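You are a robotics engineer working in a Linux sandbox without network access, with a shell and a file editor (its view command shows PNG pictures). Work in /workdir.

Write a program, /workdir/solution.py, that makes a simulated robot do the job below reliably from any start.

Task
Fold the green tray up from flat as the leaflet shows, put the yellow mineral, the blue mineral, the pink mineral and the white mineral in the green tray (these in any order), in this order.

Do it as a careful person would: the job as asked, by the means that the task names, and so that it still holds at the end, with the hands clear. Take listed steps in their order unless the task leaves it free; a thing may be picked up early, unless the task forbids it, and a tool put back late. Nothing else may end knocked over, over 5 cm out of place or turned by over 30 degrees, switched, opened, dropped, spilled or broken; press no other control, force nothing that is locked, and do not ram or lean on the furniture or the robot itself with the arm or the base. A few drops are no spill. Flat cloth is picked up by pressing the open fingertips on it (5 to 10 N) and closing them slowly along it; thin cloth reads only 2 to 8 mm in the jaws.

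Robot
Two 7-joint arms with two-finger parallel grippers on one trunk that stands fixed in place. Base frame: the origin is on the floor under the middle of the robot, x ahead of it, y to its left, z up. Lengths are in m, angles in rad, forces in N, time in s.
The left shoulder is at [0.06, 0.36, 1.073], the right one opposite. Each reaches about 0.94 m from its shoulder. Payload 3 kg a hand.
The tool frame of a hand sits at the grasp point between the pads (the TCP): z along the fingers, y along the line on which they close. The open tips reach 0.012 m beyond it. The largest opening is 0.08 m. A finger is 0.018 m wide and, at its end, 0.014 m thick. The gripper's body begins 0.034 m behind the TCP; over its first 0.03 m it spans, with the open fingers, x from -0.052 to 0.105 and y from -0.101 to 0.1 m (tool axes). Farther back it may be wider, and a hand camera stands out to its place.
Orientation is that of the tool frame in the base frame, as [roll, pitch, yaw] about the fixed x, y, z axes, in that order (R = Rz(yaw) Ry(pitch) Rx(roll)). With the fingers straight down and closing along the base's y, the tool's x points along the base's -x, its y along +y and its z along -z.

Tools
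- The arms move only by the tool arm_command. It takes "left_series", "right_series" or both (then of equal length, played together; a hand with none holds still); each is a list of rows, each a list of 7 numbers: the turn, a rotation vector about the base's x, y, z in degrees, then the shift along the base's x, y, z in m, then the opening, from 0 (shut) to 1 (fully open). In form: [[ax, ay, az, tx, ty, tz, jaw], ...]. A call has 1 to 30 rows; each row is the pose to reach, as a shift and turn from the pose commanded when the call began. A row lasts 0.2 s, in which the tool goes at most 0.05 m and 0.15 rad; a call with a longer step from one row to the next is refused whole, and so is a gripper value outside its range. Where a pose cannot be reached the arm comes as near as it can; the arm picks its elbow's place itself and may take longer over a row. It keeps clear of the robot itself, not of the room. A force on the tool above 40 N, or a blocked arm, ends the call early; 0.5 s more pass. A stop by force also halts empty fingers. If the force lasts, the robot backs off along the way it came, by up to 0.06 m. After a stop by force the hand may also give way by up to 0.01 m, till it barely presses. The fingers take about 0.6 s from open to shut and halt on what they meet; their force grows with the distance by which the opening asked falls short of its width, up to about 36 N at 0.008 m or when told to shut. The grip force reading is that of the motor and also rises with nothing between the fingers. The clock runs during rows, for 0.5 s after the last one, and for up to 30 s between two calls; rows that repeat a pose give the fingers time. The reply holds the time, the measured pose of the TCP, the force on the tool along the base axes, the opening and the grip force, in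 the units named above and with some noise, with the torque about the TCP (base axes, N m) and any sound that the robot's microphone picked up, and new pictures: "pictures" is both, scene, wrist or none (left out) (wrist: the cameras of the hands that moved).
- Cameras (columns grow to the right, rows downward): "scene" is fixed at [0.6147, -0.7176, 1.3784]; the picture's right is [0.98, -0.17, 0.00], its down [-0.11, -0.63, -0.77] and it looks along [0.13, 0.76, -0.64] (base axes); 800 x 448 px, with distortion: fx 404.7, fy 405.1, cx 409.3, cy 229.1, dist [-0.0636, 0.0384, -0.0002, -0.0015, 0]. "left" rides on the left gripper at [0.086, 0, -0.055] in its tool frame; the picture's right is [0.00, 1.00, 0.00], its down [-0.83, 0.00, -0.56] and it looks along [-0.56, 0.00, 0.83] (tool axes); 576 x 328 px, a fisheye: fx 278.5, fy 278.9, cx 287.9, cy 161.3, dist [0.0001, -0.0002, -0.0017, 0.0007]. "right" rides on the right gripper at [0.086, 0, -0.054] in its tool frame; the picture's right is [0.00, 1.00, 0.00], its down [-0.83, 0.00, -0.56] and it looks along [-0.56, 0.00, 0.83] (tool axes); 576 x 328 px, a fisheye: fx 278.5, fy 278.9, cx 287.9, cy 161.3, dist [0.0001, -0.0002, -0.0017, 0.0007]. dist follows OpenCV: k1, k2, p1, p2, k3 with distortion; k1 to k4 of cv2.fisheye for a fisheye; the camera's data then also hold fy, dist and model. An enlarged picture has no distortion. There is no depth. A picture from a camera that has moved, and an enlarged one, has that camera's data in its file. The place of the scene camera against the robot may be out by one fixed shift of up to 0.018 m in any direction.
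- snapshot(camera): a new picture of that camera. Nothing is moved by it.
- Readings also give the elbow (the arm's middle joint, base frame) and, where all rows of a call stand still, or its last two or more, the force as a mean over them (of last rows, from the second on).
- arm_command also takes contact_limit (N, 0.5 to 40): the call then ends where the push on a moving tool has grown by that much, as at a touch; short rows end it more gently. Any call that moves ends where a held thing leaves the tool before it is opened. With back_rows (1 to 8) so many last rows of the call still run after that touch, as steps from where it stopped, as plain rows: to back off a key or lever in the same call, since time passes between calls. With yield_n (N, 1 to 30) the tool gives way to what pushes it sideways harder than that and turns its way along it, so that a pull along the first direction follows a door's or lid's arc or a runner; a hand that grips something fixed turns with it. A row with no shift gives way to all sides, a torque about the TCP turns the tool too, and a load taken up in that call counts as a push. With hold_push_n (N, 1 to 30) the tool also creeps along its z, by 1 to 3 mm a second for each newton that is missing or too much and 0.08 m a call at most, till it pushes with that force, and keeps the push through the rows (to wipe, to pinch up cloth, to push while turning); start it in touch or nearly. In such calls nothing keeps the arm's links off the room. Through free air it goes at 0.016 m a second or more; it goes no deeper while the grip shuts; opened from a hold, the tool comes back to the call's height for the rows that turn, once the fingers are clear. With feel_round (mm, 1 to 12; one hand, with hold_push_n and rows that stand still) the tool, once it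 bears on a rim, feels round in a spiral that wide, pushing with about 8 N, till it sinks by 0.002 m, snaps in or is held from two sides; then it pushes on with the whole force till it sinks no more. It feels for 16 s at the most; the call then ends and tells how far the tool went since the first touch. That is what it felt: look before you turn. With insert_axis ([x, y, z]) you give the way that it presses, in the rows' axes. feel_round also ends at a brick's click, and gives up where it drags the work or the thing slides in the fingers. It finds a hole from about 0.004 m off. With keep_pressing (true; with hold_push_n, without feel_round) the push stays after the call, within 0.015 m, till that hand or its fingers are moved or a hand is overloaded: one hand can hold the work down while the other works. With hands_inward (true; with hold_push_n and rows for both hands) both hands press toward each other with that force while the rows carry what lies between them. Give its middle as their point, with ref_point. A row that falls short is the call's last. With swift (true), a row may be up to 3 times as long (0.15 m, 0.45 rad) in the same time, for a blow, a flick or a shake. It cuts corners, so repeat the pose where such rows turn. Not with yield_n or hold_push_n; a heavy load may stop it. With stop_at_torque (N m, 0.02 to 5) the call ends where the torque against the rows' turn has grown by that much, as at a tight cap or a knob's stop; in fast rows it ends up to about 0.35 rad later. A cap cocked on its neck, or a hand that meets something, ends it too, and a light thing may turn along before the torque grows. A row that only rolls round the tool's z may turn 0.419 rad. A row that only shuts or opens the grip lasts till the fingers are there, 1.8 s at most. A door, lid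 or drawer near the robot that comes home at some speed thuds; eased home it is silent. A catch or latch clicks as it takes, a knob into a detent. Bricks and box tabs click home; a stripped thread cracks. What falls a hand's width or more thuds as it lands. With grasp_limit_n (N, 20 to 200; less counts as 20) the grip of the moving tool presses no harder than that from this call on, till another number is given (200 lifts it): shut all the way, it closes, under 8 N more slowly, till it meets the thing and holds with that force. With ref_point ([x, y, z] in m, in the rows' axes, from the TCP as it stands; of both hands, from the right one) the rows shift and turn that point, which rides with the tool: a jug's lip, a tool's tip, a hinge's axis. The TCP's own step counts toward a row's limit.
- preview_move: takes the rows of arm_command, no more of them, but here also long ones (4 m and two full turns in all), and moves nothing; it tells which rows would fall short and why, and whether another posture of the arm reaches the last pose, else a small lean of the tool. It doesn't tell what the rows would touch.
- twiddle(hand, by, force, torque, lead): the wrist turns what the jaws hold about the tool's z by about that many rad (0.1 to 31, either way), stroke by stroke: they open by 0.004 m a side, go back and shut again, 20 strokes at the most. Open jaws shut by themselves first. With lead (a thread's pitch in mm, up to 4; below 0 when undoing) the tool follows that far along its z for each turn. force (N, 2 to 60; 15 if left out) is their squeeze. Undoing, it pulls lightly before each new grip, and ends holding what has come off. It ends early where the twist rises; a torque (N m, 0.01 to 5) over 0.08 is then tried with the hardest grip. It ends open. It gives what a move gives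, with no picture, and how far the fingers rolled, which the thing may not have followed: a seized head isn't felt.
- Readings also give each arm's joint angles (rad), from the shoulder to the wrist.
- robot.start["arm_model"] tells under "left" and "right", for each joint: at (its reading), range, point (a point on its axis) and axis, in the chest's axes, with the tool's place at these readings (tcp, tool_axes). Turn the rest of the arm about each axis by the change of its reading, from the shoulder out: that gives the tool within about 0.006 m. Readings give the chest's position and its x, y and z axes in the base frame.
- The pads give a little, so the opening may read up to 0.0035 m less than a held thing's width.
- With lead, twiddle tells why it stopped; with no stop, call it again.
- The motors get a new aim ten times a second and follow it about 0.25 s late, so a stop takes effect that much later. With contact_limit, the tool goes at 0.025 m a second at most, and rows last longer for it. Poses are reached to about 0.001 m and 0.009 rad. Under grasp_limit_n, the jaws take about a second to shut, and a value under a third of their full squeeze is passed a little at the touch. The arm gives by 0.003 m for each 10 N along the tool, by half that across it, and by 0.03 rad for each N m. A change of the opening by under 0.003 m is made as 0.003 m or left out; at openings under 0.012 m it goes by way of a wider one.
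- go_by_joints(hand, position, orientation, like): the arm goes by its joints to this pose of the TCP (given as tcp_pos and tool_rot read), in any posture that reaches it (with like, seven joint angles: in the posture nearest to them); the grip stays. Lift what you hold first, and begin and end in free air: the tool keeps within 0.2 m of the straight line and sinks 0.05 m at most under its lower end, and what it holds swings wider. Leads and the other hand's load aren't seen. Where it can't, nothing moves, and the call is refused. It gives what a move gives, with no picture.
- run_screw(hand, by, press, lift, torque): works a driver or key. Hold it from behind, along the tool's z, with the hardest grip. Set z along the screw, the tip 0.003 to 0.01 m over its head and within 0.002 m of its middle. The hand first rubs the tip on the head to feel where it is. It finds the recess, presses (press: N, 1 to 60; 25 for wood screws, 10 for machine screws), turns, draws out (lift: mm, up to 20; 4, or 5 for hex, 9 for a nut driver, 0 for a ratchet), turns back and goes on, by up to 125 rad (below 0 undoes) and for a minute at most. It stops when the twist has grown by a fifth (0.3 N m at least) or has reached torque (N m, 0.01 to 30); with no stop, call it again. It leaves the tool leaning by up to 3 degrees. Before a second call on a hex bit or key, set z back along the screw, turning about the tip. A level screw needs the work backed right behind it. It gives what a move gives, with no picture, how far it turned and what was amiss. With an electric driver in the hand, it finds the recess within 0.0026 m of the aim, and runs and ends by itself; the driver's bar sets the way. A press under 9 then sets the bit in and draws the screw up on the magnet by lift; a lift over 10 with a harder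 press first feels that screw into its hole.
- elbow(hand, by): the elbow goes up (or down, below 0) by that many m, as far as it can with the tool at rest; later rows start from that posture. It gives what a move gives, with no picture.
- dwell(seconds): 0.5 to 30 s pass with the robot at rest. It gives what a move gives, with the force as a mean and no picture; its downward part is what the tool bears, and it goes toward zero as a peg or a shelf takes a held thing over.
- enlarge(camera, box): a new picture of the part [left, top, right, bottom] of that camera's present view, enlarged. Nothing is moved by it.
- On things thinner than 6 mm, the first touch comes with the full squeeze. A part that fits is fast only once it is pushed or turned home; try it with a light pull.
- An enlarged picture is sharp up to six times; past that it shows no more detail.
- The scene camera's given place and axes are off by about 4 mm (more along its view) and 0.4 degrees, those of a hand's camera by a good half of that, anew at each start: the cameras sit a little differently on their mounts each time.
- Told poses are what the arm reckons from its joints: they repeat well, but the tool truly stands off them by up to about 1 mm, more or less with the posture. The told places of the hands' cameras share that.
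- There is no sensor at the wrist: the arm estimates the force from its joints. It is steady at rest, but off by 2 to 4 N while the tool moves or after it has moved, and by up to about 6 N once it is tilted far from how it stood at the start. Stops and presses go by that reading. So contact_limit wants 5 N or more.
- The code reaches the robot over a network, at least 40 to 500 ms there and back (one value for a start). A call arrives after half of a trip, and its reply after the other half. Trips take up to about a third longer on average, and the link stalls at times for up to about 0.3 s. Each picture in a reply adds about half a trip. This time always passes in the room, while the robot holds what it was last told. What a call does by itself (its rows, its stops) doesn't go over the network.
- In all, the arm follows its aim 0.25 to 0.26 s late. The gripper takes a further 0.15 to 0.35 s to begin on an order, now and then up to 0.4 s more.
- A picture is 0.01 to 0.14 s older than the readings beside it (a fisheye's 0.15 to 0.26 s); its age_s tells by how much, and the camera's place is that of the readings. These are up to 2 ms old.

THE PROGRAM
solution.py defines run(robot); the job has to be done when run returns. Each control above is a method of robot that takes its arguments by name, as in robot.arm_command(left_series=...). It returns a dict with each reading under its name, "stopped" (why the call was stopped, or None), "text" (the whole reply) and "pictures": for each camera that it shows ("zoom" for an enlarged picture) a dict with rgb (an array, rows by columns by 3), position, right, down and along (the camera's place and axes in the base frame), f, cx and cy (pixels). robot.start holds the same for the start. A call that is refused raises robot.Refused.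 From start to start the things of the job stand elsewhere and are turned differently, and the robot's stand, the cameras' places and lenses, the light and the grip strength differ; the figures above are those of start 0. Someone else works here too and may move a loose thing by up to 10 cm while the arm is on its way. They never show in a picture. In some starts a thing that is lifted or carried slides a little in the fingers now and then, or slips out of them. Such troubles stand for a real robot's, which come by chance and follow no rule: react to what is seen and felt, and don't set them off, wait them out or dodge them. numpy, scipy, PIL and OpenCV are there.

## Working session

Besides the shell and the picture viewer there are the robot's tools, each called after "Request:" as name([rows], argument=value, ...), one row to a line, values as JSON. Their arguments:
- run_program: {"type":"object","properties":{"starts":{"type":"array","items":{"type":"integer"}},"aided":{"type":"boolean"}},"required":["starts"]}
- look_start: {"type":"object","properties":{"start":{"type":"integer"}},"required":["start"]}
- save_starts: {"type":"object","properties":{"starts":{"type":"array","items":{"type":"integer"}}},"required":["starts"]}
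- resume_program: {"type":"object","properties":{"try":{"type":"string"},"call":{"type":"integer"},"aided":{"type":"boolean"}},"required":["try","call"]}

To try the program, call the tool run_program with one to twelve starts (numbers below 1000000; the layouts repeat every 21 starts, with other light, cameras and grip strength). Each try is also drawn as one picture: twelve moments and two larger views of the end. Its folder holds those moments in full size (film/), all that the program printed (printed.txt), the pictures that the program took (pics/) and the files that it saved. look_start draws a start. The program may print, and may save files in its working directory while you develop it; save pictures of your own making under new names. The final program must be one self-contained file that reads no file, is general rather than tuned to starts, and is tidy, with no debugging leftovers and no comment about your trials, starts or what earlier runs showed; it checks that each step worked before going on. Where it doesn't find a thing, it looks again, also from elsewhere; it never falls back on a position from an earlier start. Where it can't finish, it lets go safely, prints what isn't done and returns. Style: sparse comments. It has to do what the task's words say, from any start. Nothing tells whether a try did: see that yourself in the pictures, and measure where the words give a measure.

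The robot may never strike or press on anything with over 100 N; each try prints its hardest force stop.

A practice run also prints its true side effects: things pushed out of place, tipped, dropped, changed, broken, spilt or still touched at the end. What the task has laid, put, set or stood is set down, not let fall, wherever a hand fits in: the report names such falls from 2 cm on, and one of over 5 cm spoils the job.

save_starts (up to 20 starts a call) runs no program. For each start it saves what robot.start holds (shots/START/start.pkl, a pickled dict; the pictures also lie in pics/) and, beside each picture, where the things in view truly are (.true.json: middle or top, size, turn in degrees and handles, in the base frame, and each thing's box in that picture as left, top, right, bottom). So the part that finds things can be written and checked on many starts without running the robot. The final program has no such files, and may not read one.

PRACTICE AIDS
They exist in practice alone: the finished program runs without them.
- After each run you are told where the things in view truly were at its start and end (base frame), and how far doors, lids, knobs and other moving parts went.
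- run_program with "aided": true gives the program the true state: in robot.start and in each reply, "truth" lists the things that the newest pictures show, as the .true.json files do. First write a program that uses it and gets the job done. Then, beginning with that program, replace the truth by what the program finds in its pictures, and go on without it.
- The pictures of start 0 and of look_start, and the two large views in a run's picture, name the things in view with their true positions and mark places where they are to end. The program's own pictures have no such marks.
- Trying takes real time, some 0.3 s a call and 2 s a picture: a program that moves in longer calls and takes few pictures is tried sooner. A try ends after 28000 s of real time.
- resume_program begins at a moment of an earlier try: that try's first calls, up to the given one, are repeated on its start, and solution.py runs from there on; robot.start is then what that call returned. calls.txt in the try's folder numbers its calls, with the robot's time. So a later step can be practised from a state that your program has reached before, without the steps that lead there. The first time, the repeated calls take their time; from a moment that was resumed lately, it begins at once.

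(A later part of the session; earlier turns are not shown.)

```bash
cd /workdir && cat src/f_minerals.py src/g_job.py
```

```text
# ---------------------------------------------------------------- handling minerals

EASY_REACH = 0.785
GRIP_HEIGHT, CARRY_HEIGHT = 0.002, 0.065

# Places in the tray: the middle pair, then the ends, where the jaws lie across the tray.
PLACES = ((0.027, 0), (-0.027, 0), (0, 0.05), (0, -0.05))


def gripping(arms, side, place, azimuth):
    """Open jaws either side of a mineral's base; toward a far one the hand leans, and takes its near part."""
    stretch = arms.stretch(side, place)
    lean = np.interp(stretch, (EASY_REACH, 0.82, 0.845, 0.865), (0, 10, 18, 21))
    short = np.interp(stretch, (0.84, 0.865), (0, 0.007))
    height = GRIP_HEIGHT + FINGER_HALF * heading(lean)[1]
    return hand_at(Frame(place, azimuth), (-short, 0, height), leaning(0, lean), 0.066)


def pick_up(arms, side, grip):
    arms.travel({side: [grip.raised(0.05)]}, step=0.02)
    arms.reach(side, grip.raised(CARD))
    arms.move({side: [grip]})
    if not 0.028 < arms.grip(side, 0) < 0.046:
        raise Setback("the jaws have not got its base")


def set_down(arms, side, pose, height):
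    """Carry the held mineral at a height above pose, and lower it till it stands."""
    here = arms.aim[side]
    arms.move({side: [here.raised(pose.place[2] + height - here.place[2])]}, step=0.012)
    arms.travel({side: [pose.raised(height)]}, step=0.025, turn=0.12)
    if arms.gap(side) < 0.025:
        raise LostHold("it slipped out")
    arms.move({side: [pose.raised(-0.001)]}, step=0.005, contact_limit=7)
    by_crystals = arms.gap(side) < 2 * BASE_HALF - 0.003
    if arms.pose(side).place[2] > pose.place[2] + (0.026 if by_crystals else 0.012):
        raise Setback("something is in the way")


def release(arms, side):
    arms.grip(side, arms.gap(side) + 0.012)
    arms.move({side: [arms.aim[side].raised(0.07)]}, step=0.015)


def move_mineral(arms, side, base, azimuth, goal, height=CARRY_HEIGHT):
    """Stand a mineral at the goal, or back where it was if that does not work out."""
    grip = gripping(arms, side, base.origin, azimuth)
    pick_up(arms, side, grip)
    turn = rot("z", goal.yaw - azimuth)
    try:
        set_down(arms, side, Pose(goal.origin + turn @ (grip.place - base.origin), turn @ grip.axes, 0), height)
    except LostHold:
        raise
    except Setback:
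        set_down(arms, side, grip.opened(0), height)
        release(arms, side)
        raise
    release(arms, side)


# ---------------------------------------------------------------- the job

# Boxes in the tray frame (u from, u to, half of v) that card and hands need to themselves.
BLANK_ROOM = ((-0.112, 0.112, 0.147), (-0.064, 0.064, 0.196))
WALL_ROOM = ((0, 0.23, 0.12),)
END_ROOM = ((-0.12, 0.12, 0.21), (-0.05, 0.05, 0.34))

# Shifts of both cameras, for further looks.
VANTAGES = ((0, 0), (0.12, 0), (0.1, 0.1), (-0.08, -0.08))


def distance_to(points, frame, boxes):
    u, v, _ = np.moveaxis(frame.local(points), -1, 0)
    return np.min([np.hypot(np.maximum(np.maximum(low - u, u - high), 0), np.maximum(abs(v) - half, 0))
                   for low, high, half in boxes], axis=0)


class Job:
    """Looks, does the first thing that is not yet done, and looks again."""

    def __init__(self, robot):
        self.arms = Arms(robot)
        self.mounts = dict.fromkeys(SIDES, np.zeros(6))
        self.table = self.tray = None
        self.views, self.minerals = [], {}
        self.clicks, self.attempts, self.setbacks = Counter(), Counter(), 0

    # Looking

    def view(self, side):
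        return View(self.arms.picture(side), self.mounts[side])

    def survey(self, vantage):
        """Both hands go up and look down on the table."""
        arms, (ahead, apart) = self.arms, vantage
        routes = {}
        for side in SIDES:
            eye = (0.51 + ahead, -0.03 + side * (0.21 + apart), arms.shoulder[side][2] + 0.05)
            end = camera_at(eye, 0, 65)
            routes[side] = [arms.aim[side].raised(np.clip(end.place[2] - 0.15 - arms.aim[side].place[2], 0, 0.1)), end]
        arms.travel(routes, pictures="wrist")
        views = {side: self.view(side) for side in SIDES}
        if not any(vantage):
            arms.spread_elbows()
        return views

    def inspect_ends(self, tray):
        """Ears and end walls show best from above the ends."""
        self.arms.travel({side: [camera_on(tray.point((0, 0.08 * side, 0)), -90 * side, 0.33)] for side in SIDES},
                         pictures="wrist")
        return [self.view(side) for side in SIDES]

    def look(self, expected):
        """Find the tray and all four minerals, from other vantages too if need be."""
        close = self.inspect_ends(expected) if is_near(expected, self.bench_station(), 0.04, 20) else []
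        self.views, tray, minerals = list(close), None, {}
        for vantage in VANTAGES:
            views = list(self.survey(vantage).values())
            self.views += views
            minerals = {**find_minerals(views + close, self.table), **minerals}
            tray = tray or fit_tray(views + close, expected, minerals.values())
            if tray and len(minerals) == len(COLOURS):
                if close and is_near(tray, expected, 0.02, 10):
                    tray = fit_tray(close, replace(tray, folds=expected.folds), minerals.values(), (0,)) or tray
                self.tray, self.minerals = tray, minerals
                return
        lost = [f"the {colour} mineral" for colour in COLOURS if colour not in minerals] + ["the tray"] * (not tray)
        raise GiveUp(f"cannot find {' or '.join(lost)}")

    def feel_height(self, blank):
        """The table's height, from a touch on the blank."""
        pose = standing(blank, -0.02, 0, 0, 0, 0.056)
        self.arms.travel({-1: [pose.raised(HOVER)]})
        self.arms.travel({-1: [pose.raised(0.02)]}, step=0.012)
        if not self.arms.move({-1: [pose.raised(-0.025)]}, step=0.002, contact_limit=6):
            raise Setback("the blank is not where it was seen")
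        height = self.arms.pose(-1).place[2] - TIP - CARD
        self.arms.move({-1: [pose.raised(0.05)]}, step=0.02)
        return height

    def get_bearings(self, vantage):
        """Measure the table, and each camera against the blank."""
        rough = find_blank(list(self.survey(vantage).values()))
        if rough is None:
            raise Setback("the blank is not to be seen")
        rough = replace(rough, origin=np.array([*rough.origin[:2], self.feel_height(rough)]))
        views = self.survey(np.minimum(vantage, 0))
        blank = fit_tray(list(views.values()), rough)
        if blank is None or not is_near(blank, rough, 0.02, 10):
            raise Setback("the blank has moved")
        pictures = {side: [views[side].picture] for side in SIDES}
        for side in SIDES:
            self.arms.travel({-side: [camera_at(views[-side].eye - (0, 0.14 * side, 0), 0, 65)]})
            for azimuth, distance in ((-80 * side, 0.33), (20 * side, 0.27)):
                self.arms.travel({side: [camera_on(blank.origin, azimuth, distance)]}, pictures="wrist")
                pictures[side].append(self.arms.picture(side))
        self.mounts = calibrate(pictures, blank)
        self.table = find_table({side: View(pictures[side][0], self.mounts[side]) for side in SIDES}, blank.origin)
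        return blank

    # Where the work is done

    def station(self, depth, offset, yaw):
        middle = np.clip((self.table.left + self.table.right) / 2, -0.06, 0.06)
        return Frame(np.array([self.table.front + depth, middle + offset, self.table.top]), yaw)

    def edge_station(self):
        """Here a corner of the front wall overhangs the table, and the arms are side by side across the blank."""
        return self.station(0.066, 0.026, -50)

    def bench_station(self):
        return self.station(0.1, 0, 0)

    def walls_stand(self):
        tray = self.tray
        return min(tray.wall(FRONT), tray.wall(BACK)) > 70 or max(tray.end(end)[0] for end in SIDES) > 20

    def room(self, points):
        """How far points are from all that the rest of the folding will sweep."""
        tray, edge, bench = self.tray, self.edge_station(), self.bench_station()
        legs, stages = [(tray, bench)], [(bench, END_ROOM)]
        if not self.walls_stand():
            legs, stages = [(tray, edge), (edge, bench)], [(edge, WALL_ROOM), *stages]
        stages += [(between(*leg, share), BLANK_ROOM) for leg in legs for share in np.linspace(0, 1, 8)]
        return np.min([distance_to(points, frame, boxes) for frame, boxes in stages], axis=0)

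    # Minerals

    def hand_for(self, place):
        return min(SIDES, key=lambda side: self.arms.stretch(side, place))

    def others(self, colour):
        return np.array([place for other, place in self.minerals.items() if other != colour])

    def in_tray(self, colour):
        u, v, _ = self.tray.local(self.minerals[colour])
        return abs(u) < HALF_U - 0.01 and abs(v) < HALF_V - 0.015

    def is_far(self, colour):
        return self.arms.stretch(self.hand_for(self.minerals[colour]), self.minerals[colour]) > EASY_REACH + 0.005

    def take_aim(self, colour):
        """Look at a mineral from just above it; the hand, its base, and the best way to turn the jaws."""
        place = self.minerals[colour]
        side = self.hand_for(place)
        self.arms.step_aside(-side)
        for _ in range(3):
            above = gripping(self.arms, side, place, (0, 20, -20)[self.setbacks % 3]).opened(OPENING).raised(0.085)
            self.arms.travel({side: [above.raised(0.04), above]}, pictures="wrist")
            seen = find_minerals([self.view(side)], self.table).get(colour)
            if seen is None or np.linalg.norm(seen - place) > 0.13:
                break
            if np.linalg.norm(seen - place) < 0.03:
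                base = fit_base(self.view(side), colour, seen)
                return side, base, self.jaw_azimuth(colour, side, base)
            place = seen
        raise Setback("it is not where it was seen")

    def jaw_azimuth(self, colour, side, base):
        """Square to the base if there is room for the fingers; far out, the hand must keep clear of the leaflet."""
        def cost(azimuth):
            fingers = Frame(base.origin, azimuth).point([(0, 0.043, 0), (0, -0.043, 0)])
            free = np.linalg.norm(fingers[:, None] - self.others(colour), axis=2).min() - 0.02
            free = min(free, distance_to(fingers, self.tray, ((-0.065, 0.065, 0.097),)).min())
            far = base.origin[0] > self.table.front + 0.24
            return (3000 * max(0.022 - free, 0) + abs(wrap(azimuth - base.yaw, 90))
                    + 0.05 * abs(azimuth) + 2 * far * max(abs(azimuth) - 25, 0))

        return min(np.arange(-90, 91, 2.0), key=cost)

    def park(self, colour):
        """Stand a mineral on bare table, in easy reach and out of the way."""
        side, base, azimuth = self.take_aim(colour)
        table = self.table
        grid = Grid((table.front, table.right), (table.front + 0.29, table.left), table.top, 0.005)
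        apart = np.linalg.norm(grid.points[:, :, None] - self.others(colour), axis=3).min(axis=2)
        stretch = self.arms.stretch(side, grid.points)
        score = np.minimum(np.minimum(self.room(grid.points) - 0.03, apart - 0.06), 0.025)
        score -= 0.02 * np.linalg.norm(grid.points - base.origin, axis=2)
        score[~table.holds(grid.points, 0.04) | (stretch > EASY_REACH - 0.015) | (grid.points[..., 1] * side < -0.1)] = -1
        best = np.unravel_index(score.argmax(), score.shape)
        if score[best] < -0.01:
            raise GiveUp(f"there is no free place for the {colour} mineral")
        way = np.linspace(base.origin, grid.points[best], 20)
        clear = np.linalg.norm(way[:, None] - self.others(colour), axis=2).min() > 0.07 and self.tray.folds.max() < 12
        move_mineral(self.arms, side, base, azimuth, Frame(way[-1], 0), 0.018 if clear else CARRY_HEIGHT)
        return self.tray

    def stow(self, colour):
        """Stand a mineral on a free place in the tray."""
        side, base, azimuth = self.take_aim(colour)
        tray = self.tray
        places = [np.array([u, side * v, CARD]) for u, v in PLACES]
        apart = [np.linalg.norm((tray.point(place) - self.others(colour))[:, :2], axis=1).min() for place in places]
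        place = places[int(np.argmax(np.minimum(apart, 0.035)))]
        move_mineral(self.arms, side, base, azimuth, Frame(tray.point(place), tray.yaw - 90 * side * (place[1] != 0)))
        return tray

    # Folding

    def close_end(self, end, method):
        before = self.arms.clicks
        try:
            return method(self.arms, self.tray, end)
        finally:
            self.clicks[end] += self.arms.clicks - before

    def is_closed(self, end):
        outer, rim, inner = self.tray.end(end)
        return outer > 78 and outer + rim + inner > 250

    def folding_step(self):
        """The next step of the leaflet, as what is to be done and how; None once the tray stands."""
        arms, tray = self.arms, self.tray
        if not self.walls_stand():
            edge, creased = self.edge_station(), tray.wall(BACK) >= 18
            if tray.wall(FRONT) < 18 and not is_near(tray, edge, *((0.018, 8) if creased else (0.008, 4))):
                return "slide the blank to the table's edge", lambda: drag(arms, tray, edge)
            if not creased and tray.wall(FRONT) < 45:
                return "crease the back wall", lambda: crease_back_wall(arms, tray)
            if tray.wall(FRONT) <= 70:
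                return "raise the front wall", lambda: raise_wall(arms, tray, FRONT)
            return "raise the back wall", lambda: raise_wall(arms, tray, BACK)
        open_ends = [end for end in SIDES if not self.is_closed(end)]
        if open_ends and not is_near(tray, self.bench_station(), 0.03, 8):
            return "set the tray square on the table", lambda: carry(arms, tray, self.bench_station())
        for end in open_ends:
            sides = [side for side in (FRONT, BACK) if tray.ear(side, end) < 65]
            if sides and tray.end(end)[0] < 10:
                return f"fold the {HAND[end]} ears in", lambda: fold_ears(arms, tray, end, sides)
        for end in SIDES:
            if tray.end(end)[0] < 22:
                return f"crease the {HAND[end]} end", lambda: crease_end(arms, tray, end)
            if end in open_ends:
                return f"roll the {HAND[end]} end in", lambda: self.close_end(end, roll_end)
            pressing = f"press the {HAND[end]} end home"
            if self.clicks[end] < TABS and self.attempts[pressing] < 2:
                return pressing, lambda: self.close_end(end, press_end)
        return None

    def next_step(self):
        folding = self.folding_step()
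        for colour in sorted(COLOURS, key=lambda colour: not self.is_far(colour)):
            if self.is_far(colour) or folding and self.room(self.minerals[colour]) < 0.025:
                return f"move the {colour} mineral aside", lambda: self.park(colour)
        if folding:
            return folding
        for colour in COLOURS:
            if not self.in_tray(colour):
                return f"put the {colour} mineral in the tray", lambda: self.stow(colour)
        return None

    def let_go(self):
        """Ease the jaws open and draw the fingers out the way they point."""
        arms = self.arms
        arms.wait(1)
        for side in SIDES:
            pose = arms.pose(side)
            if pose.place[2] < arms.shoulder[side][2] - 0.15:
                if arms.aim[side].gap == 0 and pose.gap > 0.025:
                    with suppress(Setback):
                        arms.move({side: [arms.aim[side].raised(-0.08)]}, step=0.005, contact_limit=7)
                with suppress(Setback):
                    arms.grip(side, min(pose.gap + 0.015, OPENING))
                with suppress(Setback):
                    arms.move({side: [arms.aim[side].backed(0.06)]}, step=0.012)

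    def begin(self):
        for vantage in VANTAGES:
            try:
                return self.look(self.get_bearings(vantage))
            except Setback as trouble:
                print(f"While getting its bearings: {trouble}.")
                self.let_go()
        raise GiveUp("cannot find the blank on the table")

    def work(self):
        self.begin()
        while step := self.next_step():
            name, action = step
            self.attempts[name] += 1
            if self.attempts[name] > (12 if name.startswith("slide") or "mineral" in name else 5):
                raise GiveUp(f"cannot {name}")
            try:
                expected = action()
            except Setback as trouble:
                print(f"Trying to {name}: {trouble}.")
                expected, self.setbacks = self.tray, self.setbacks + 1
                self.let_go()
            self.look(expected)


def run(robot):
    job = Job(robot)
    try:
        job.work()
        print("The tray is folded and holds all four minerals.")
    except (GiveUp, Setback, robot.Refused) as reason:
        job.let_go()
        print(f"Not done: {reason}.")
```

```bash
cd /workdir && cat src/d_arms.py src/z_debug.py; cat tmp/e2.py; echo ------; cat tmp/e4.py; echo -----; cat res.py; ls runs | tail -40
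```

```text
# ---------------------------------------------------------------- the arms

# Joint angles while the hands look down on the table.
ELBOW_OUT = {1: [-0.95, 0.66, 1.5, 1.89, -0.58, 1.39, 0.75], -1: [-1.09, 0.39, 1.43, 1.97, -0.34, 1.29, 0.48]}


@dataclass(frozen=True)
class Pose:
    """Where a TCP is, the tool's axes, and the gap between the jaws."""
    place: np.ndarray
    axes: np.ndarray
    gap: float

    def shifted(self, shift):
        return replace(self, place=self.place + shift)

    def raised(self, height):
        return self.shifted((0, 0, height))

    def backed(self, distance):
        return self.shifted(-distance * self.axes[:, 2])

    def opened(self, gap):
        return replace(self, gap=gap)

    def turn_to(self, other):
        return Rotation.from_matrix(other.axes @ self.axes.T).as_rotvec()

    def toward(self, other, share):
        return Pose(self.place + share * (other.place - self.place),
                    Rotation.from_rotvec(share * self.turn_to(other)).as_matrix() @ self.axes,
                    self.gap + share * (other.gap - self.gap))

    def row_to(self, other):
        row = [*np.degrees(self.turn_to(other)), *(other.place - self.place), np.clip(other.gap / OPENING, 0, 1)]
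        return [float(number) for number in row]


def leaning(azimuth, lean=0):
    """Tool axes with the fingers down and tilted toward an azimuth, the camera trailing."""
    return rot("z", azimuth) @ rot("y", -lean) @ DOWN


def hand_at(frame, point, axes, gap, part=(0, 0, TIP)):
    """The pose that brings a part of the hand to a point of the frame."""
    axes = rot("z", frame.yaw) @ axes
    return Pose(frame.point(point) - axes @ part, axes, gap)


def camera_at(eye, azimuth, pitch):
    axes = leaning(azimuth, 90 - CAMERA_TILT - pitch)
    return Pose(np.asarray(eye) - axes @ CAMERA_AT, axes, OPENING)


def camera_on(point, azimuth, distance):
    return camera_at(point + distance * np.array([*heading(azimuth) * -heading(64)[0], heading(64)[1]]), azimuth, 64)


class Arms:
    """Moves both hands through poses, and remembers what each was last told."""

    def __init__(self, robot):
        self.robot, self.reading, self.clicks = robot, robot.start, 0
        self.aim = {side: self.pose(side) for side in SIDES}
        self.shoulder = {side: np.add(robot.start["arm_model"][HAND[side]]["point"][0], robot.start["chest position"])
                         for side in SIDES}

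    def pose(self, side):
        axes = Rotation.from_euler("xyz", self.reading[f"{HAND[side]}_tool_rot"]).as_matrix()
        return Pose(np.array(self.reading[f"{HAND[side]}_tcp_pos"]), axes, self.gap(side))

    def gap(self, side):
        return self.reading[f"{HAND[side]}_finger_gap"]

    def push(self, side):
        """How hard the hand presses downward."""
        return self.reading[f"{HAND[side]}_wrist_force"][2]

    def stretch(self, side, points):
        """The level distance from the shoulder."""
        return np.linalg.norm((points - self.shoulder[side])[..., :2], axis=-1)

    def wait(self, seconds):
        self.reading = self.robot.dwell(seconds=seconds)
        self.clicks += self.heard_clicks()

    def heard_clicks(self):
        return sum(line.count("click") for line in self.reading["text"].splitlines() if line.startswith("heard"))

    def rows(self, routes, step, turn):
        """The routes cut into rows, as many for one hand as for the other."""
        last = {side: self.aim[side] for side in routes}
        for poses in zip(*routes.values()):
            goal = dict(zip(routes, poses))
            count = max(max(np.linalg.norm(goal[side].place - last[side].place) / step,
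                            np.linalg.norm(last[side].turn_to(goal[side])) / turn) for side in routes)
            count = max(1, int(np.ceil(count - 1e-6)))
            for row in range(1, count + 1):
                yield {side: last[side].toward(goal[side], row / count) for side in routes}
            last = goal

    def move(self, routes, step=0.04, turn=0.14, pictures="none", **options):
        """Follow a list of poses with each hand given; True if a contact_limit ended the move."""
        rows = list(self.rows(routes, step, turn))
        while rows:
            part, rows = rows[:30], rows[30:]
            series = {f"{HAND[side]}_series": [self.aim[side].row_to(row[side]) for row in part] for side in routes}
            self.reading = self.robot.arm_command(**series, pictures="none" if rows else pictures, **options)
            self.clicks += self.heard_clicks()
            self.aim.update(part[-1])
            stopped = self.reading["stopped"]
            if stopped or "out of reach" in self.reading["text"]:
                self.settle(routes)
                if not stopped:
                    raise Setback("a pose was out of reach")
                if "left the tool" in stopped:
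                    raise LostHold("what the hand held got away")
                if "contact_limit" not in options:
                    raise Setback("a hand met something")
                return True
        return False

    def travel(self, routes, **options):
        """A move that ends at rest in free air, where the readings put the aims right."""
        self.move({side: poses + poses[-1:] for side, poses in routes.items()}, **options)
        self.settle(routes)

    def reach(self, side, pose):
        """The last stretch to a pose near the work, given up at a touch."""
        if self.move({side: [pose]}, step=0.005, contact_limit=8):
            raise Setback("a finger came down on something")

    def settle(self, sides):
        for side in sides:
            self.aim[side] = self.pose(side).opened(self.aim[side].gap)

    def step_aside(self, side):
        self.travel({side: [self.aim[side].shifted((0, 0.14 * side, 0))]})

    def spread_elbows(self):
        """With the elbows out, the forearms leave each other room."""
        for side in SIDES:
            hand = HAND[side]
            if abs(np.subtract(self.reading[f"{hand}_joint angles"], ELBOW_OUT[side])).max() > 0.25:
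                with suppress(self.robot.Refused):
                    self.reading = self.robot.go_by_joints(hand=hand, position=self.reading[f"{hand}_tcp_pos"],
                                                           orientation=self.reading[f"{hand}_tool_rot"],
                                                           like=ELBOW_OUT[side])
                self.settle([side])

    def grip(self, side, gap):
        """Set the jaws where the hand stands; the gap that they reach."""
        self.move({side: [self.aim[side].opened(gap)] * 3})
        return self.gap(side)

    def picture(self, side):
        return self.reading["pictures"][HAND[side]]




# ---- development logging (not part of the final program)
import pickle, time as _time, traceback
_LAST = {}; _AIMS = []; _LOG = open('log.txt', 'w'); _TR = {}; _POSES = []; _STEP = ['start']; _LOOKS = []; _JOINTS = []
_FOLD = ['front wall', 'back wall', 'left front ear', 'left back ear', 'right front ear', 'right back ear', 'left outer wall', 'left wall top', 'left inner wall', 'right outer wall', 'right wall top', 'right inner wall']
def _log(*a): print(*a, file=_LOG); _LOG.flush()
def _upd(r):
    if r.get('truth'):
        for k in _FOLD: _TR.pop(k, None)
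    for t in r.get('truth') or []: _TR[t['name'].replace('green tray', '').strip() or 'tray'] = t
    _LAST.update(_TR)
def _folds(): return ' '.join('%3.0f' % _TR[n]['now'] if n in _TR else '  -' for n in _FOLD)
class _Robot:
    def __init__(s, r): s.r = r; s.start = r.start; s.Refused = r.Refused; s.n = _RESUME['call'] if _RESUME else 0; _upd(r.start)
    def patch(s):
        s.start = dict(s.start); s.start.setdefault('arm_model', {HAND[k]: {'point': [[0.06, 0.36 * k, 0]]} for k in SIDES}); return s
    def __getattr__(s, name):
        def call(**k):
            r = getattr(s.r, name)(**k); _upd(r); s.n += 1
            if 'time' in r and 'left_tcp_pos' in r:
                _JOINTS.append((s.n, r['left_joint angles'], r['right_joint angles'], r['left_elbow'], r['right_elbow']))
                o = '    #%d t=%.0f %s' % (s.n, r['time'], name[:5])
                for h in ('left', 'right'):
                    if h + '_series' in k: o += ' %s%d z=%.1f F=%.0f,%.0f,%.0f g=%.1f' % (h[0].upper(), len(k[h + '_series']), r[h + '_tcp_pos'][2] * 1e3 - 752, *r[h + '_wrist_force'], r[h + '_finger_gap'] * 1e3)
                    elif np.linalg.norm(r[h + '_wrist_force']) > 6: o += ' (%s %.0f)' % (h[0].upper(), np.linalg.norm(r[h + '_wrist_force']))
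                x = [l for l in r['text'].split('\n') if not l.startswith(('time', 'left_', 'right_', 'chest', 'left joints', 'right joints', 'picture', 'stops so far'))]
                t = _TR.get('tray')
                _log(o, '|', _folds() if t else '', '@%.3f,%.3f,%.0f t%s' % (*t['centre'][:2], t['yaw'] + 90, t['tilt']) if t else '', ' / '.join(x).replace('hand out of reach, approached as far as the arm can', 'REACH').replace('the force on the tool ', '')[:120])
            return r
        return call
_rows = Arms.rows
def _rows2(s, *a):
    for row in _rows(s, *a):
        j = _JOB[0]
        if j.tray is not None: _POSES.append((_STEP[0], j.tray.origin, j.tray.yaw, {k: (p.place, p.axes, p.gap) for k, p in row.items()}))
        yield row
Arms.rows = _rows2
_look = Job.look
def _look2(s, expected):
    t0 = _time.process_time()
    try: _look(s, expected)
    finally: _LOOKS.append(dict(step=_STEP[0], call=s.arms.robot.n, expected=(expected.origin, expected.yaw, expected.folds), truth=dict(_TR), last=dict(_LAST), sums=[int(v.picture['rgb'].sum()) for v in s.views], mounts=s.mounts, clicks=dict(s.clicks), table=tuple(s.table.__dict__.values())))
    T = s.tray; t = _TR.get('tray')
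    o = 'LOOK views=%d cpu=%.1f %.4f,%.4f,%.1f est %s' % (len(s.views), _time.process_time() - t0, *T.origin[:2], T.yaw, ' '.join('%3.0f' % a for a in T.folds))
    if t:
        o += '\n     err %.1f,%.1f,%.1f true %s' % (*((T.origin - t['centre'])[:2] * 1e3), wrap(T.yaw - t['yaw'] - 90, 180), _folds())
        o += '  ' + ' '.join('%s(%.3f,%.3f|%.0f t%s)' % (c[0], *s.minerals[c][:2], np.linalg.norm((s.minerals[c] - _TR[c + ' mineral']['centre'])[:2]) * 1e3, _TR[c + ' mineral']['tilt']) for c in COLOURS if c + ' mineral' in _TR)
    else: o += '  ' + ' '.join('%s(%.3f,%.3f)' % (c[0], *s.minerals[c][:2]) for c in COLOURS)
    _log(o)
Job.look = _look2
_next = Job.next_step
def _next2(s):
    if _STEP[0] == 'start': _log('TABLE', s.table, {k: np.round(v * [1e3, 1e3, 1e3, 1, 1, 1], 2).tolist() for k, v in s.mounts.items()})
    r = _next(s); _STEP[0] = r[0] if r else 'done'; _log('STEP', _STEP[0], 'after call', s.arms.robot.n, dict(s.clicks))
    if r and any(r[0].startswith(x) for x in _STOP): raise GiveUp('debug stop')
    return r
Job.next_step = _next2
_aim = Job.take_aim
def _aim2(s, colour):
    side, base, az = _aim(s, colour); m = _TR.get(colour + ' mineral')
    _log('AIM', colour, side, np.round(base.origin, 4), base.yaw, az, *([np.round((base.origin - m['centre'])[:2] * 1e3, 1), wrap(base.yaw - m['yaw'], 90)] if m else []))
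    _AIMS.append(dict(colour=colour, side=side, sum=int(s.arms.picture(side)['rgb'].sum()), mount=s.mounts[side], truth=m, base=(base.origin, base.yaw), table=tuple(s.table.__dict__.values())))
    return side, base, az
Job.take_aim = _aim2
_JOB = [None]; _init = Job.__init__
def _init2(s, robot): _init(s, robot); _JOB[0] = s
Job.__init__ = _init2
_STOP = []
_run = run
def run(robot):
    try: _run(_Robot(robot).patch())
    except Exception: _log(traceback.format_exc()); raise
    finally: pickle.dump((_POSES, _LOOKS, _JOINTS, _AIMS), open('dump.pkl', 'wb'))

_RESUME = None
_begin = Job.begin
def _begin2(s):
    if not _RESUME: return _begin(s)
    s.mounts = {k: np.array(v) for k, v in _RESUME['mounts'].items()}; s.table = Table(*_RESUME['table']); _STEP[0] = 'resumed'
    s.clicks.update(_RESUME.get('clicks', {}))
    o, y, f = _RESUME['expected']; s.look(Tray(np.array(o), y, np.array(f)))
Job.begin = _begin2
exec(open('/workdir/tmp/ld.py').read()); src('a_head','b_vision','c_find')
import pickle
def pics_of(d):
    P={}
    for f in sorted(glob.glob(d+'/pics/*_left.png')+glob.glob(d+'/pics/*_right.png')):
        p=load(f); p['side']=1 if 'left' in f.split('/')[-1] else -1; p['file']=f; P[int(p['rgb'].sum())]=p
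    return P
FOLD=['front wall','back wall','left front ear','left back ear','right front ear','right back ear','left outer wall','left wall top','left inner wall','right outer wall','right wall top','right inner wall']
def looks(run):
    d=glob.glob('/workdir/runs/'+run+'*')[0]; P=pics_of(d)
    for l in pickle.load(open(d+'/dump.pkl','rb'))[1]:
        l['views']=[View(P[s],l['mounts'][P[s]['side']]) for s in l['sums']]; l['exp']=Tray(*l['expected']); l['tab']=Table(*l['table'])
        T=l['last']
        if 'tray' in T: l['true']=Tray(np.array([*T['tray']['centre'][:2],l['table'][0]]),wrap(T['tray']['yaw']+90,180),np.array([T[n]['now'] if n in T else 0 for n in FOLD],float))
        yield l
def overlay(T,views,minerals=(),f='tmp/m1.png',k=2):
    grid=around(T); maps=green_maps(views,grid,minerals)
    a=[np.dstack([T.draw(grid,e)*255,g*255,g*255])*(0.35+0.65*(s>0))[...,None] for e,g,s in maps]
    b=[v.sample(grid.points)[0][...,::-1] for v in views]
    im=np.vstack([np.hstack([x[65:185,35:215] for x in y]) for y in (a,b)]).astype(np.uint8)
    cv2.imwrite(f,cv2.resize(im,None,fx=k,fy=k,interpolation=cv2.INTER_NEAREST))
if __name__=='__main__':
    l=[l for l in looks(sys.argv[1]) if l['call']==int(sys.argv[2])][0]
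    print(l['true']); overlay(l['true'],l['views'])
------
exec(open('/workdir/tmp/e2.py').read().rsplit("\nif __name__",1)[0])
def aims(pattern):
    out=[]
    for d in sorted(glob.glob('/workdir/runs/'+pattern)):
        try: D=pickle.load(open(d+'/dump.pkl','rb'))
        except Exception: continue
        if len(D)<4 or not D[3]: continue
        cache=d+'/aims.pkl'
        if os.path.exists(cache): out+=pickle.load(open(cache,'rb')); continue
        P=pics_of(d); A=[]
        for a in D[3]:
            if a['truth'] and a['sum'] in P: a['pic']=P[a['sum']]; A.append(a)
        pickle.dump(A,open(cache,'wb')); out+=A
    return out
import os
def sheet(A,fit,f='tmp/m1.png',cols=8):
    out=[]
    for a in A:
        v=View(a['pic'],a['mount']); p=np.array([*a['truth']['centre'][:2],a['table'][0]])
        g=Grid(p[:2]-0.04,p[:2]+0.04,p[2]+0.01,0.0004); im=v.sample(g.points)[0]
        im=(255*(im/255)**0.5).astype(np.uint8)[...,::-1].copy()
        for b,c in ((Frame(p,a['truth']['yaw']),(0,255,0)),)+(((fit(a),(0,0,255)),) if fit else ()):
            q=g.cast(v.eye,b.point([(-.019,-.019,.01),(.019,-.019,.01),(.019,.019,.01),(-.019,.019,.01)]))
            for k in q: cv2.circle(im,tuple(int(x) for x in k),2,c,-1)
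        out.append(im[:200,:200])
    while len(out)%cols: out.append(out[0]*0)
    cv2.imwrite(f,np.vstack([np.hstack(out[i:i+cols]) for i in range(0,len(out),cols)]))
def run_fit(a):
    v=View(a['pic'],a['mount']); s=find_minerals([v],Table(*a['table']))[a['colour']]
    return fit_base(v,a['colour'],s)
if __name__=='__main__':
    A=aims('04[6-9]*'); print(len(A)); A.sort(key=lambda a:a['colour']); sheet(A,run_fit)
-----
#!/usr/bin/env python3
# res.py RUN CALL [stopstep...] : build a dev program that resumes after the look ending at CALL
import sys,glob,pickle,os,numpy as np
d=glob.glob('/workdir/runs/'+sys.argv[1]+'*')[0]
L=[l for l in pickle.load(open(d+'/dump.pkl','rb'))[1] if l['call']==int(sys.argv[2])][0]
o,y,f=L['expected']
R=dict(call=L['call'],mounts={k:v.tolist() for k,v in L['mounts'].items()},table=[float(v) for v in L['table']],expected=(o.tolist(),float(y),f.tolist()),clicks=L.get('clicks',{}))
extra=open('/workdir/tmp/extra.py').read() if os.path.exists('/workdir/tmp/extra.py') else ''
open('/workdir/tmp/zz.py','w').write(f'_RESUME = {R!r}\n_STOP = {sys.argv[3:]!r}\n'+extra)
os.system('sh /workdir/mk.sh src/z_debug.py tmp/zz.py'); print(d.split('/')[-1])
041_start2
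042_start16
043_start2
044_start16
045_start16
046_start1
046_start11
046_start13
046_start5
047_start11
048_start11
049_start11
050_start0
050_start2
050_start3
050_start4
050_start6
050_start7
051_start0
051_start10
051_start12
051_start14
051_start8
051_start9
052_start0
053_start0
054_start15
054_start16
054_start17
054_start18
054_start19
054_start8
055_start17
055_start18
055_start4
055_start9
056_start8
057_start15
058_start16
059_start19
```

```bash
cd /workdir && cat src/e_fold.py
```

```text
# ---------------------------------------------------------------- folding
# Card springs back, so each crease is bent far past square and held there.

TOE = (-FINGER_HALF, 0, TIP)
HOVER = 0.13
LIFT_V = -0.055
TABS = 2


def standing(tray, u, v, azimuth, lean, gap):
    """Open fingertips stood on the flat card."""
    return hand_at(tray, (u, v, CARD), leaning(azimuth, lean), gap, (FINGER_HALF * (lean > 0), 0, TIP))


def hold_down(arms, side, pose, depth):
    arms.travel({side: [pose.raised(0.06)]})
    arms.reach(side, pose.raised(0.008))
    arms.move({side: [pose.raised(-depth)]}, step=0.004)
    if arms.push(side) < 4 or arms.pose(side).place[2] > pose.place[2] + 0.008:
        raise Setback("the hand does not hold the card flat")


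def under_flap(angle, lean, length, reach):
    """Where the toe goes for the finger to bear on a flap's free edge: outward from the hinge, and up."""
    edge = length * heading(angle) + CARD / 2 * ((0, 1) - heading(angle + 90))
    return edge - reach * heading(max(angle, 90 - lean))


def lifting(tray, side, angle, lean, hinge=HALF_U, length=WALL, extra=0):
    """A shut hand that holds a long wall at an angle; extra makes up for the give of card and arm."""
    reach = np.interp(angle, (0, 50, 120), (0.026 if side == FRONT else 0.011, 0.011, 0.009))
    out, z = under_flap(angle, lean, length, reach)
    cos, sin = heading(angle)
    point = (side * (hinge + out - extra * sin), LIFT_V, z + extra * min(cos, 0))
    return hand_at(tray, point, leaning(90 + 90 * side, lean), 0.008, TOE)


def outward(tray, side, distance):
    return np.array([*heading(tray.yaw), 0]) * side * distance


def drag(arms, tray, goal):
    """Slide the blank under the fingertips. Only on a small panel have they the leverage to turn it, and it lags."""
    after = between(tray, goal, min(1, 50 / (abs(goal.yaw - tray.yaw) + 1)))
    way = [between(tray, after, share) for share in np.linspace(0, 1, 8)]
    poses = [standing(place, 0, HALF_V + OUTER / 2, -90 + 0.4 * (place.yaw - way[4].yaw), 0, OPENING) for place in way]
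    arms.step_aside(-1)
    arms.travel({1: [poses[0].raised(HOVER)]})
    hold_down(arms, 1, poses[0], 0.005)
    arms.move({1: [pose.raised(-0.005) for pose in (*poses, poses[-1])] + [poses[-1].raised(0.02)]},
              step=0.008, turn=0.06)
    return replace(tray, origin=after.origin, yaw=after.yaw)


def crease_back_wall(arms, tray):
    """Pin the back wall and tip the rest of the blank up by the front wall, which overhangs the table."""
    def tipped(angle):
        return lifting(tray, FRONT, angle, np.interp(angle, (10, 45), (25, 42)), -HALF_U, 2 * HALF_U + WALL)

    pin, clear = standing(tray, 0.089, LIFT_V, 180, 8, 0.056), tipped(0).shifted(outward(tray, FRONT, 0.03))
    arms.travel({-1: [pin.raised(HOVER)], 1: [clear.raised(HOVER)]})
    hold_down(arms, -1, pin, 0.008)
    arms.travel({1: [clear.raised(0.05)]})
    arms.reach(1, clear)
    arms.move({1: [tipped(angle) for angle in (*range(0, 56, 5), 58, 58)]}, step=0.012)
    arms.wait(8)
    arms.move({1: [tipped(angle) for angle in range(55, -1, -5)] + [clear]}, step=0.02)
    arms.move({-1: [pin.raised(0.017), pin.raised(0.05).shifted(outward(tray, FRONT, 0.03))]}, step=0.01)
    return tray.folded(WALL_AT[BACK], 28)


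def raise_wall(arms, tray, side):
    """One hand holds the floor while the other, from under a long wall, folds it over."""
    def at(angle):
        lean = 25 if side == FRONT else np.interp(angle, (30, 90), (3, 25))
        return lifting(tray, side, angle, lean, extra=np.interp(angle, (30, 60, 136), (0, 0.003, 0.009)))

    def holding(u):
        return standing(tray, -side * u, -0.005, 90 - 90 * side, 8 if side == FRONT else 5, 0.056)

    worker, holder = -side, side
    first = int(max(tray.wall(side) - 5, 0 if side == FRONT else 20))
    near, far = holding(0.005), holding(0.035 if side == FRONT else 0.03)
    clear = at(first).shifted(outward(tray, side, 0.03 if side == FRONT else 0.015))
    arms.travel({worker: [clear.raised(HOVER)], holder: [near.raised(HOVER)]})
    hold_down(arms, holder, near, 0.008)
    arms.travel({worker: [clear.raised(0.05)]})
    arms.reach(worker, clear)
    # The first bend needs the holder near the crease, the rest needs it out of the way.
    arms.move({worker: [at(angle) for angle in (*range(first, 90, 5), 90, 90, 75, 60, 45, 35)]}, step=0.008)
    arms.move({holder: [near.raised(0.012), far.raised(0.012), far.raised(-0.008)]}, step=0.005)
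    arms.move({worker: [at(angle) for angle in (*range(40, 136, 5), 136)]}, step=0.008)
    arms.wait(10)
    arms.move({worker: [lifting(tray, side, angle, 25) for angle in range(130, 59, -10)]}, step=0.01)
    arms.move({hand: [arms.aim[hand].raised(0.06)] for hand in SIDES}, step=0.02)
    return tray.folded([WALL_AT[side], EAR_AT[side, 1], EAR_AT[side, -1]], (84, -7, -7))


def pinching(tray, v, azimuth, gap):
    """Jaws either side of the upper part of the front wall."""
    cos, sin = heading(tray.wall(FRONT))
    point = (-HALF_U - 0.038 * cos, v, CARD / 2 + 0.038 * sin)
    return hand_at(tray, point, rot("y", tray.wall(FRONT) - 90) @ leaning(azimuth), gap, (0, 0, 0))


def pinch(arms, side, pose):
    arms.travel({side: [pose.backed(0.07), pose.backed(0.03)]})
    arms.reach(side, pose)
    if not 0.001 < arms.grip(side, 0) < 0.007:
        raise Setback("the jaws missed the wall")


def unpinch(arms, side, pose):
    arms.grip(side, pose.gap)
    arms.move({side: [pose.backed(0.07)]}, step=0.02)


def carry(arms, tray, goal):
    after = replace(tray, origin=goal.origin, yaw=goal.yaw)
    start, end = (pinching(place, 0, -90, 0.032) for place in (tray, after))
    arms.step_aside(-1)
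    arms.travel({1: [start.backed(HOVER)]})
    pinch(arms, 1, start)
    arms.move({1: [start.opened(0).raised(0.012), end.opened(0).raised(0.012)]}, step=0.012, turn=0.08)
    arms.move({1: [end.opened(0)]}, step=0.005)
    unpinch(arms, 1, end)
    return after


def fold_ears(arms, tray, end, sides):
    """Swing the ears at one end in, with the other hand holding the floor."""
    def at(side, angle, clearance=0, z=0.026):
        c, s = heading(tray.wall(side))
        up, inward, along = np.array([side * c, 0, s]), np.array([-side * s, 0, c]), np.array([0, end, 0])
        cos, sin = heading(angle)
        ear, outside = cos * along + sin * inward, sin * along - cos * inward
        stand_off = CARD / 2 + 0.013 * abs(outside[0]) + FINGER_HALF * abs(outside[1]) + clearance
        point = np.array([side * HALF_U, end * EAR_V, 0]) + 0.03 * up + 0.034 * ear + stand_off * outside
        return hand_at(tray, (*point[:2], z), leaning(-90 * end, 12), 0)

    hold = standing(tray, 0, -end * 0.045, 90 * end, 0, 0.068)
    arms.travel({end: [at(sides[0], 0, 0.018, HOVER)], -end: [hold.raised(HOVER).shifted((0, -end * 0.06, 0))]})
    hold_down(arms, -end, hold, 0.009)
    for side in sides:
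        arms.travel({end: [at(side, 0, 0.018, 0.075)]})
        arms.reach(end, at(side, 0, 0.018))
        arms.move({end: [at(side, angle) for angle in (*range(0, 150, 10), 150)]}, step=0.008)
        arms.wait(10)
        arms.move({end: [at(side, angle) for angle in range(140, 59, -20)] + [at(side, 60, 0, 0.075)]}, step=0.015)
    arms.move({-end: [hold.raised(0.06)]}, step=0.02)
    return tray.folded([EAR_AT[side, end] for side in sides], 88)


def crease_end(arms, tray, end):
    """Lift the tray, slip a finger under an end flap, and set the tray down so that the flap stays up."""
    def at(angle, rise=0, away=0):
        out, z = under_flap(angle, 20, OUTER + RIM + INNER - np.interp(angle, (0, 30), (0, 0.002)), 0.016)
        return hand_at(tray, (0, end * (HALF_V + out + away), z + rise), leaning(-90 * end, 20), 0, TOE)

    lift, shares = 0.035, np.linspace(0, 1, 8)[1:]
    grip = pinching(tray, -end * 0.02, 90 * end, 0.032)
    shut = grip.opened(0)
    arms.travel({end: [at(0, HOVER, 0.025)], -end: [grip.backed(0.1)]})
    pinch(arms, -end, grip)
    arms.move({-end: [shut.raised(lift)], end: [at(0, 0.06, 0.025)]}, step=0.015)
    arms.move({end: [at(0, lift, 0.02), at(0, lift)]}, step=0.01)
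    arms.move({-end: [shut.raised(lift - (lift + 0.002) * share) for share in shares],
               end: [at(30 * share, lift * (1 - share)) for share in shares]}, step=0.01)
    arms.move({end: [at(angle) for angle in range(35, 76, 5)]}, step=0.01)
    arms.wait(5)
    arms.move({end: [at(angle) for angle in range(65, 14, -10)] + [at(15, 0.01, 0.02), at(15, 0.1, 0.02)]}, step=0.02)
    unpinch(arms, -end, grip)
    return tray.folded(END_AT[end], (35, 8, 1))


def forking(tray, end, v, z, lean, gap):
    """Jaws that close along the tray, with the inner jaw's tip at v and z."""
    return hand_at(tray, (0, end * v, z), rot("x", -end * lean) @ DOWN, gap, (0, -end * gap / 2, TIP))


def rolling_way(tray, end):
    """The back of the inner jaw lifts the flap by its edge, bends it over the ears and comes to lie on top."""
    def under(angle, away=0):
        out, z = under_flap(angle, 20, OUTER + RIM + INNER, 0.012) + FINGER_THICK * heading(-20)
        return forking(tray, end, HALF_V + out + away, z, 20, 0.04)

    def over(outer, inner, lean):
        point = ((HALF_V, CARD / 2) + 0.048 * heading(outer) + 0.006 * heading((outer + inner) / 2)
                 + 0.031 * heading(inner) + CARD / 2 * heading(inner - 90))
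        return forking(tray, end, *(point + 0.012 * heading(-lean) * ramp(inner + lean, 180, 150)), lean, 0.04)

    first = int(min(tray.end(end)[0], 45))
    slopes = ((65, 92, 20), (80, 115, 20), (88, 135, 25), (91, 155, 25), (91, 175, 25), (91, 190, 22))
    return [[under(first, 0.02)], [under(angle) for angle in range(first, 61, 5)], *([over(*at)] for at in slopes)]


def gathering_way(tray, end):
    """Wide jaws take in an end that has been rolled and has sprung open; the outer jaw stands it up."""
    def at(v, z, gap):
        return forking(tray, end, *((v, z) - gap * heading(-27)), 27, gap)

    outer = HALF_V + OUTER * heading(tray.end(end)[0])[0] + 0.01
    return [[at(outer, 0.028, OPENING)], [at(HALF_V, 0.034, OPENING)], [at(HALF_V, 0.034, 0.06)], [at(HALF_V, 0.032, 0.042)]]


def roll_end(arms, tray, end):
    """Roll an end flap over the ears and down inside, with the other hand holding the floor."""
    (start,), *way = (gathering_way if sum(tray.end(end)[1:]) > 85 else rolling_way)(tray, end)
    hold = standing(tray, 0, -end * 0.055, 90 * end, 0, 0.068)
    arms.travel({end: [start.raised(0.07)], -end: [hold.raised(HOVER)]})
    hold_down(arms, -end, hold, 0.006)
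    arms.reach(end, start)
    for poses in way:
        with suppress(LostHold):
            arms.move({end: poses}, step=0.008)
        if arms.push(end) > 20:
            raise Setback("the flap does not give")
    arms.move({-end: [hold.raised(0.06), hold.raised(HOVER).shifted((0, -end * 0.095, 0))]}, step=0.02)
    for z, lean, gap in ((0.036, 12, 0.036), (0.026, 3, 0.032)):
        tuck(arms, tray, end, z, gap, lean)
    return latch_end(arms, tray, end)


def tuck(arms, tray, end, z, gap, lean=0):
    """Straddle an end wall with the outer jaw against it; the card shifting in the jaws does no harm."""
    width = max(gap, 0.011)
    pose = forking(tray, end, HALF_V + CARD / 2 - width * heading(lean)[0], z, lean, width).opened(gap)
    with suppress(LostHold):
        arms.move({end: [pose] * 3}, step=0.004)
    return arms.gap(end)


def latch_end(arms, tray, end):
    """Squeeze the rolled end till its tabs are over their slots, and let the palm press them home as the jaws ease."""
    before = arms.clicks
    for z, gap in ((0.022, 0.025), (0.013, 0.025), (0.012, 0.018)):
        tuck(arms, tray, end, z, gap)
    for _ in range(5):
        thickness = tuck(arms, tray, end, 0.012, 0)
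        tuck(arms, tray, end, 0.012, thickness + 0.0035)
        if thickness < 0.0115:
            break
    else:
        raise Setback("the inner wall is stuck")
    for depth in (0.001, 0.001, 0.002, 0.003, 0.004, 0.004):
        home = arms.clicks >= before + TABS
        for z, gap in ((0.005, arms.aim[end].gap), (0.005, 0), (0, 0), (0, 0.0135)):
            tuck(arms, tray, end, z - depth, gap)
        if home:
            break
    tuck(arms, tray, end, 0.02, 0.02)
    arms.move({end: [arms.aim[end].opened(0.035)] * 2 + [arms.aim[end].opened(0.035).raised(0.06)]}, step=0.02)
    return tray.folded(END_AT[end], 90)


def press_end(arms, tray, end):
    """Come down astride an end that is rolled in but has not clicked home."""
    astride = forking(tray, end, HALF_V - 0.026, 0.026, 0, 0.036)
    arms.step_aside(-end)
    arms.travel({end: [astride.raised(0.06)]})
    arms.reach(end, astride)
    return latch_end(arms, tray, end)
```

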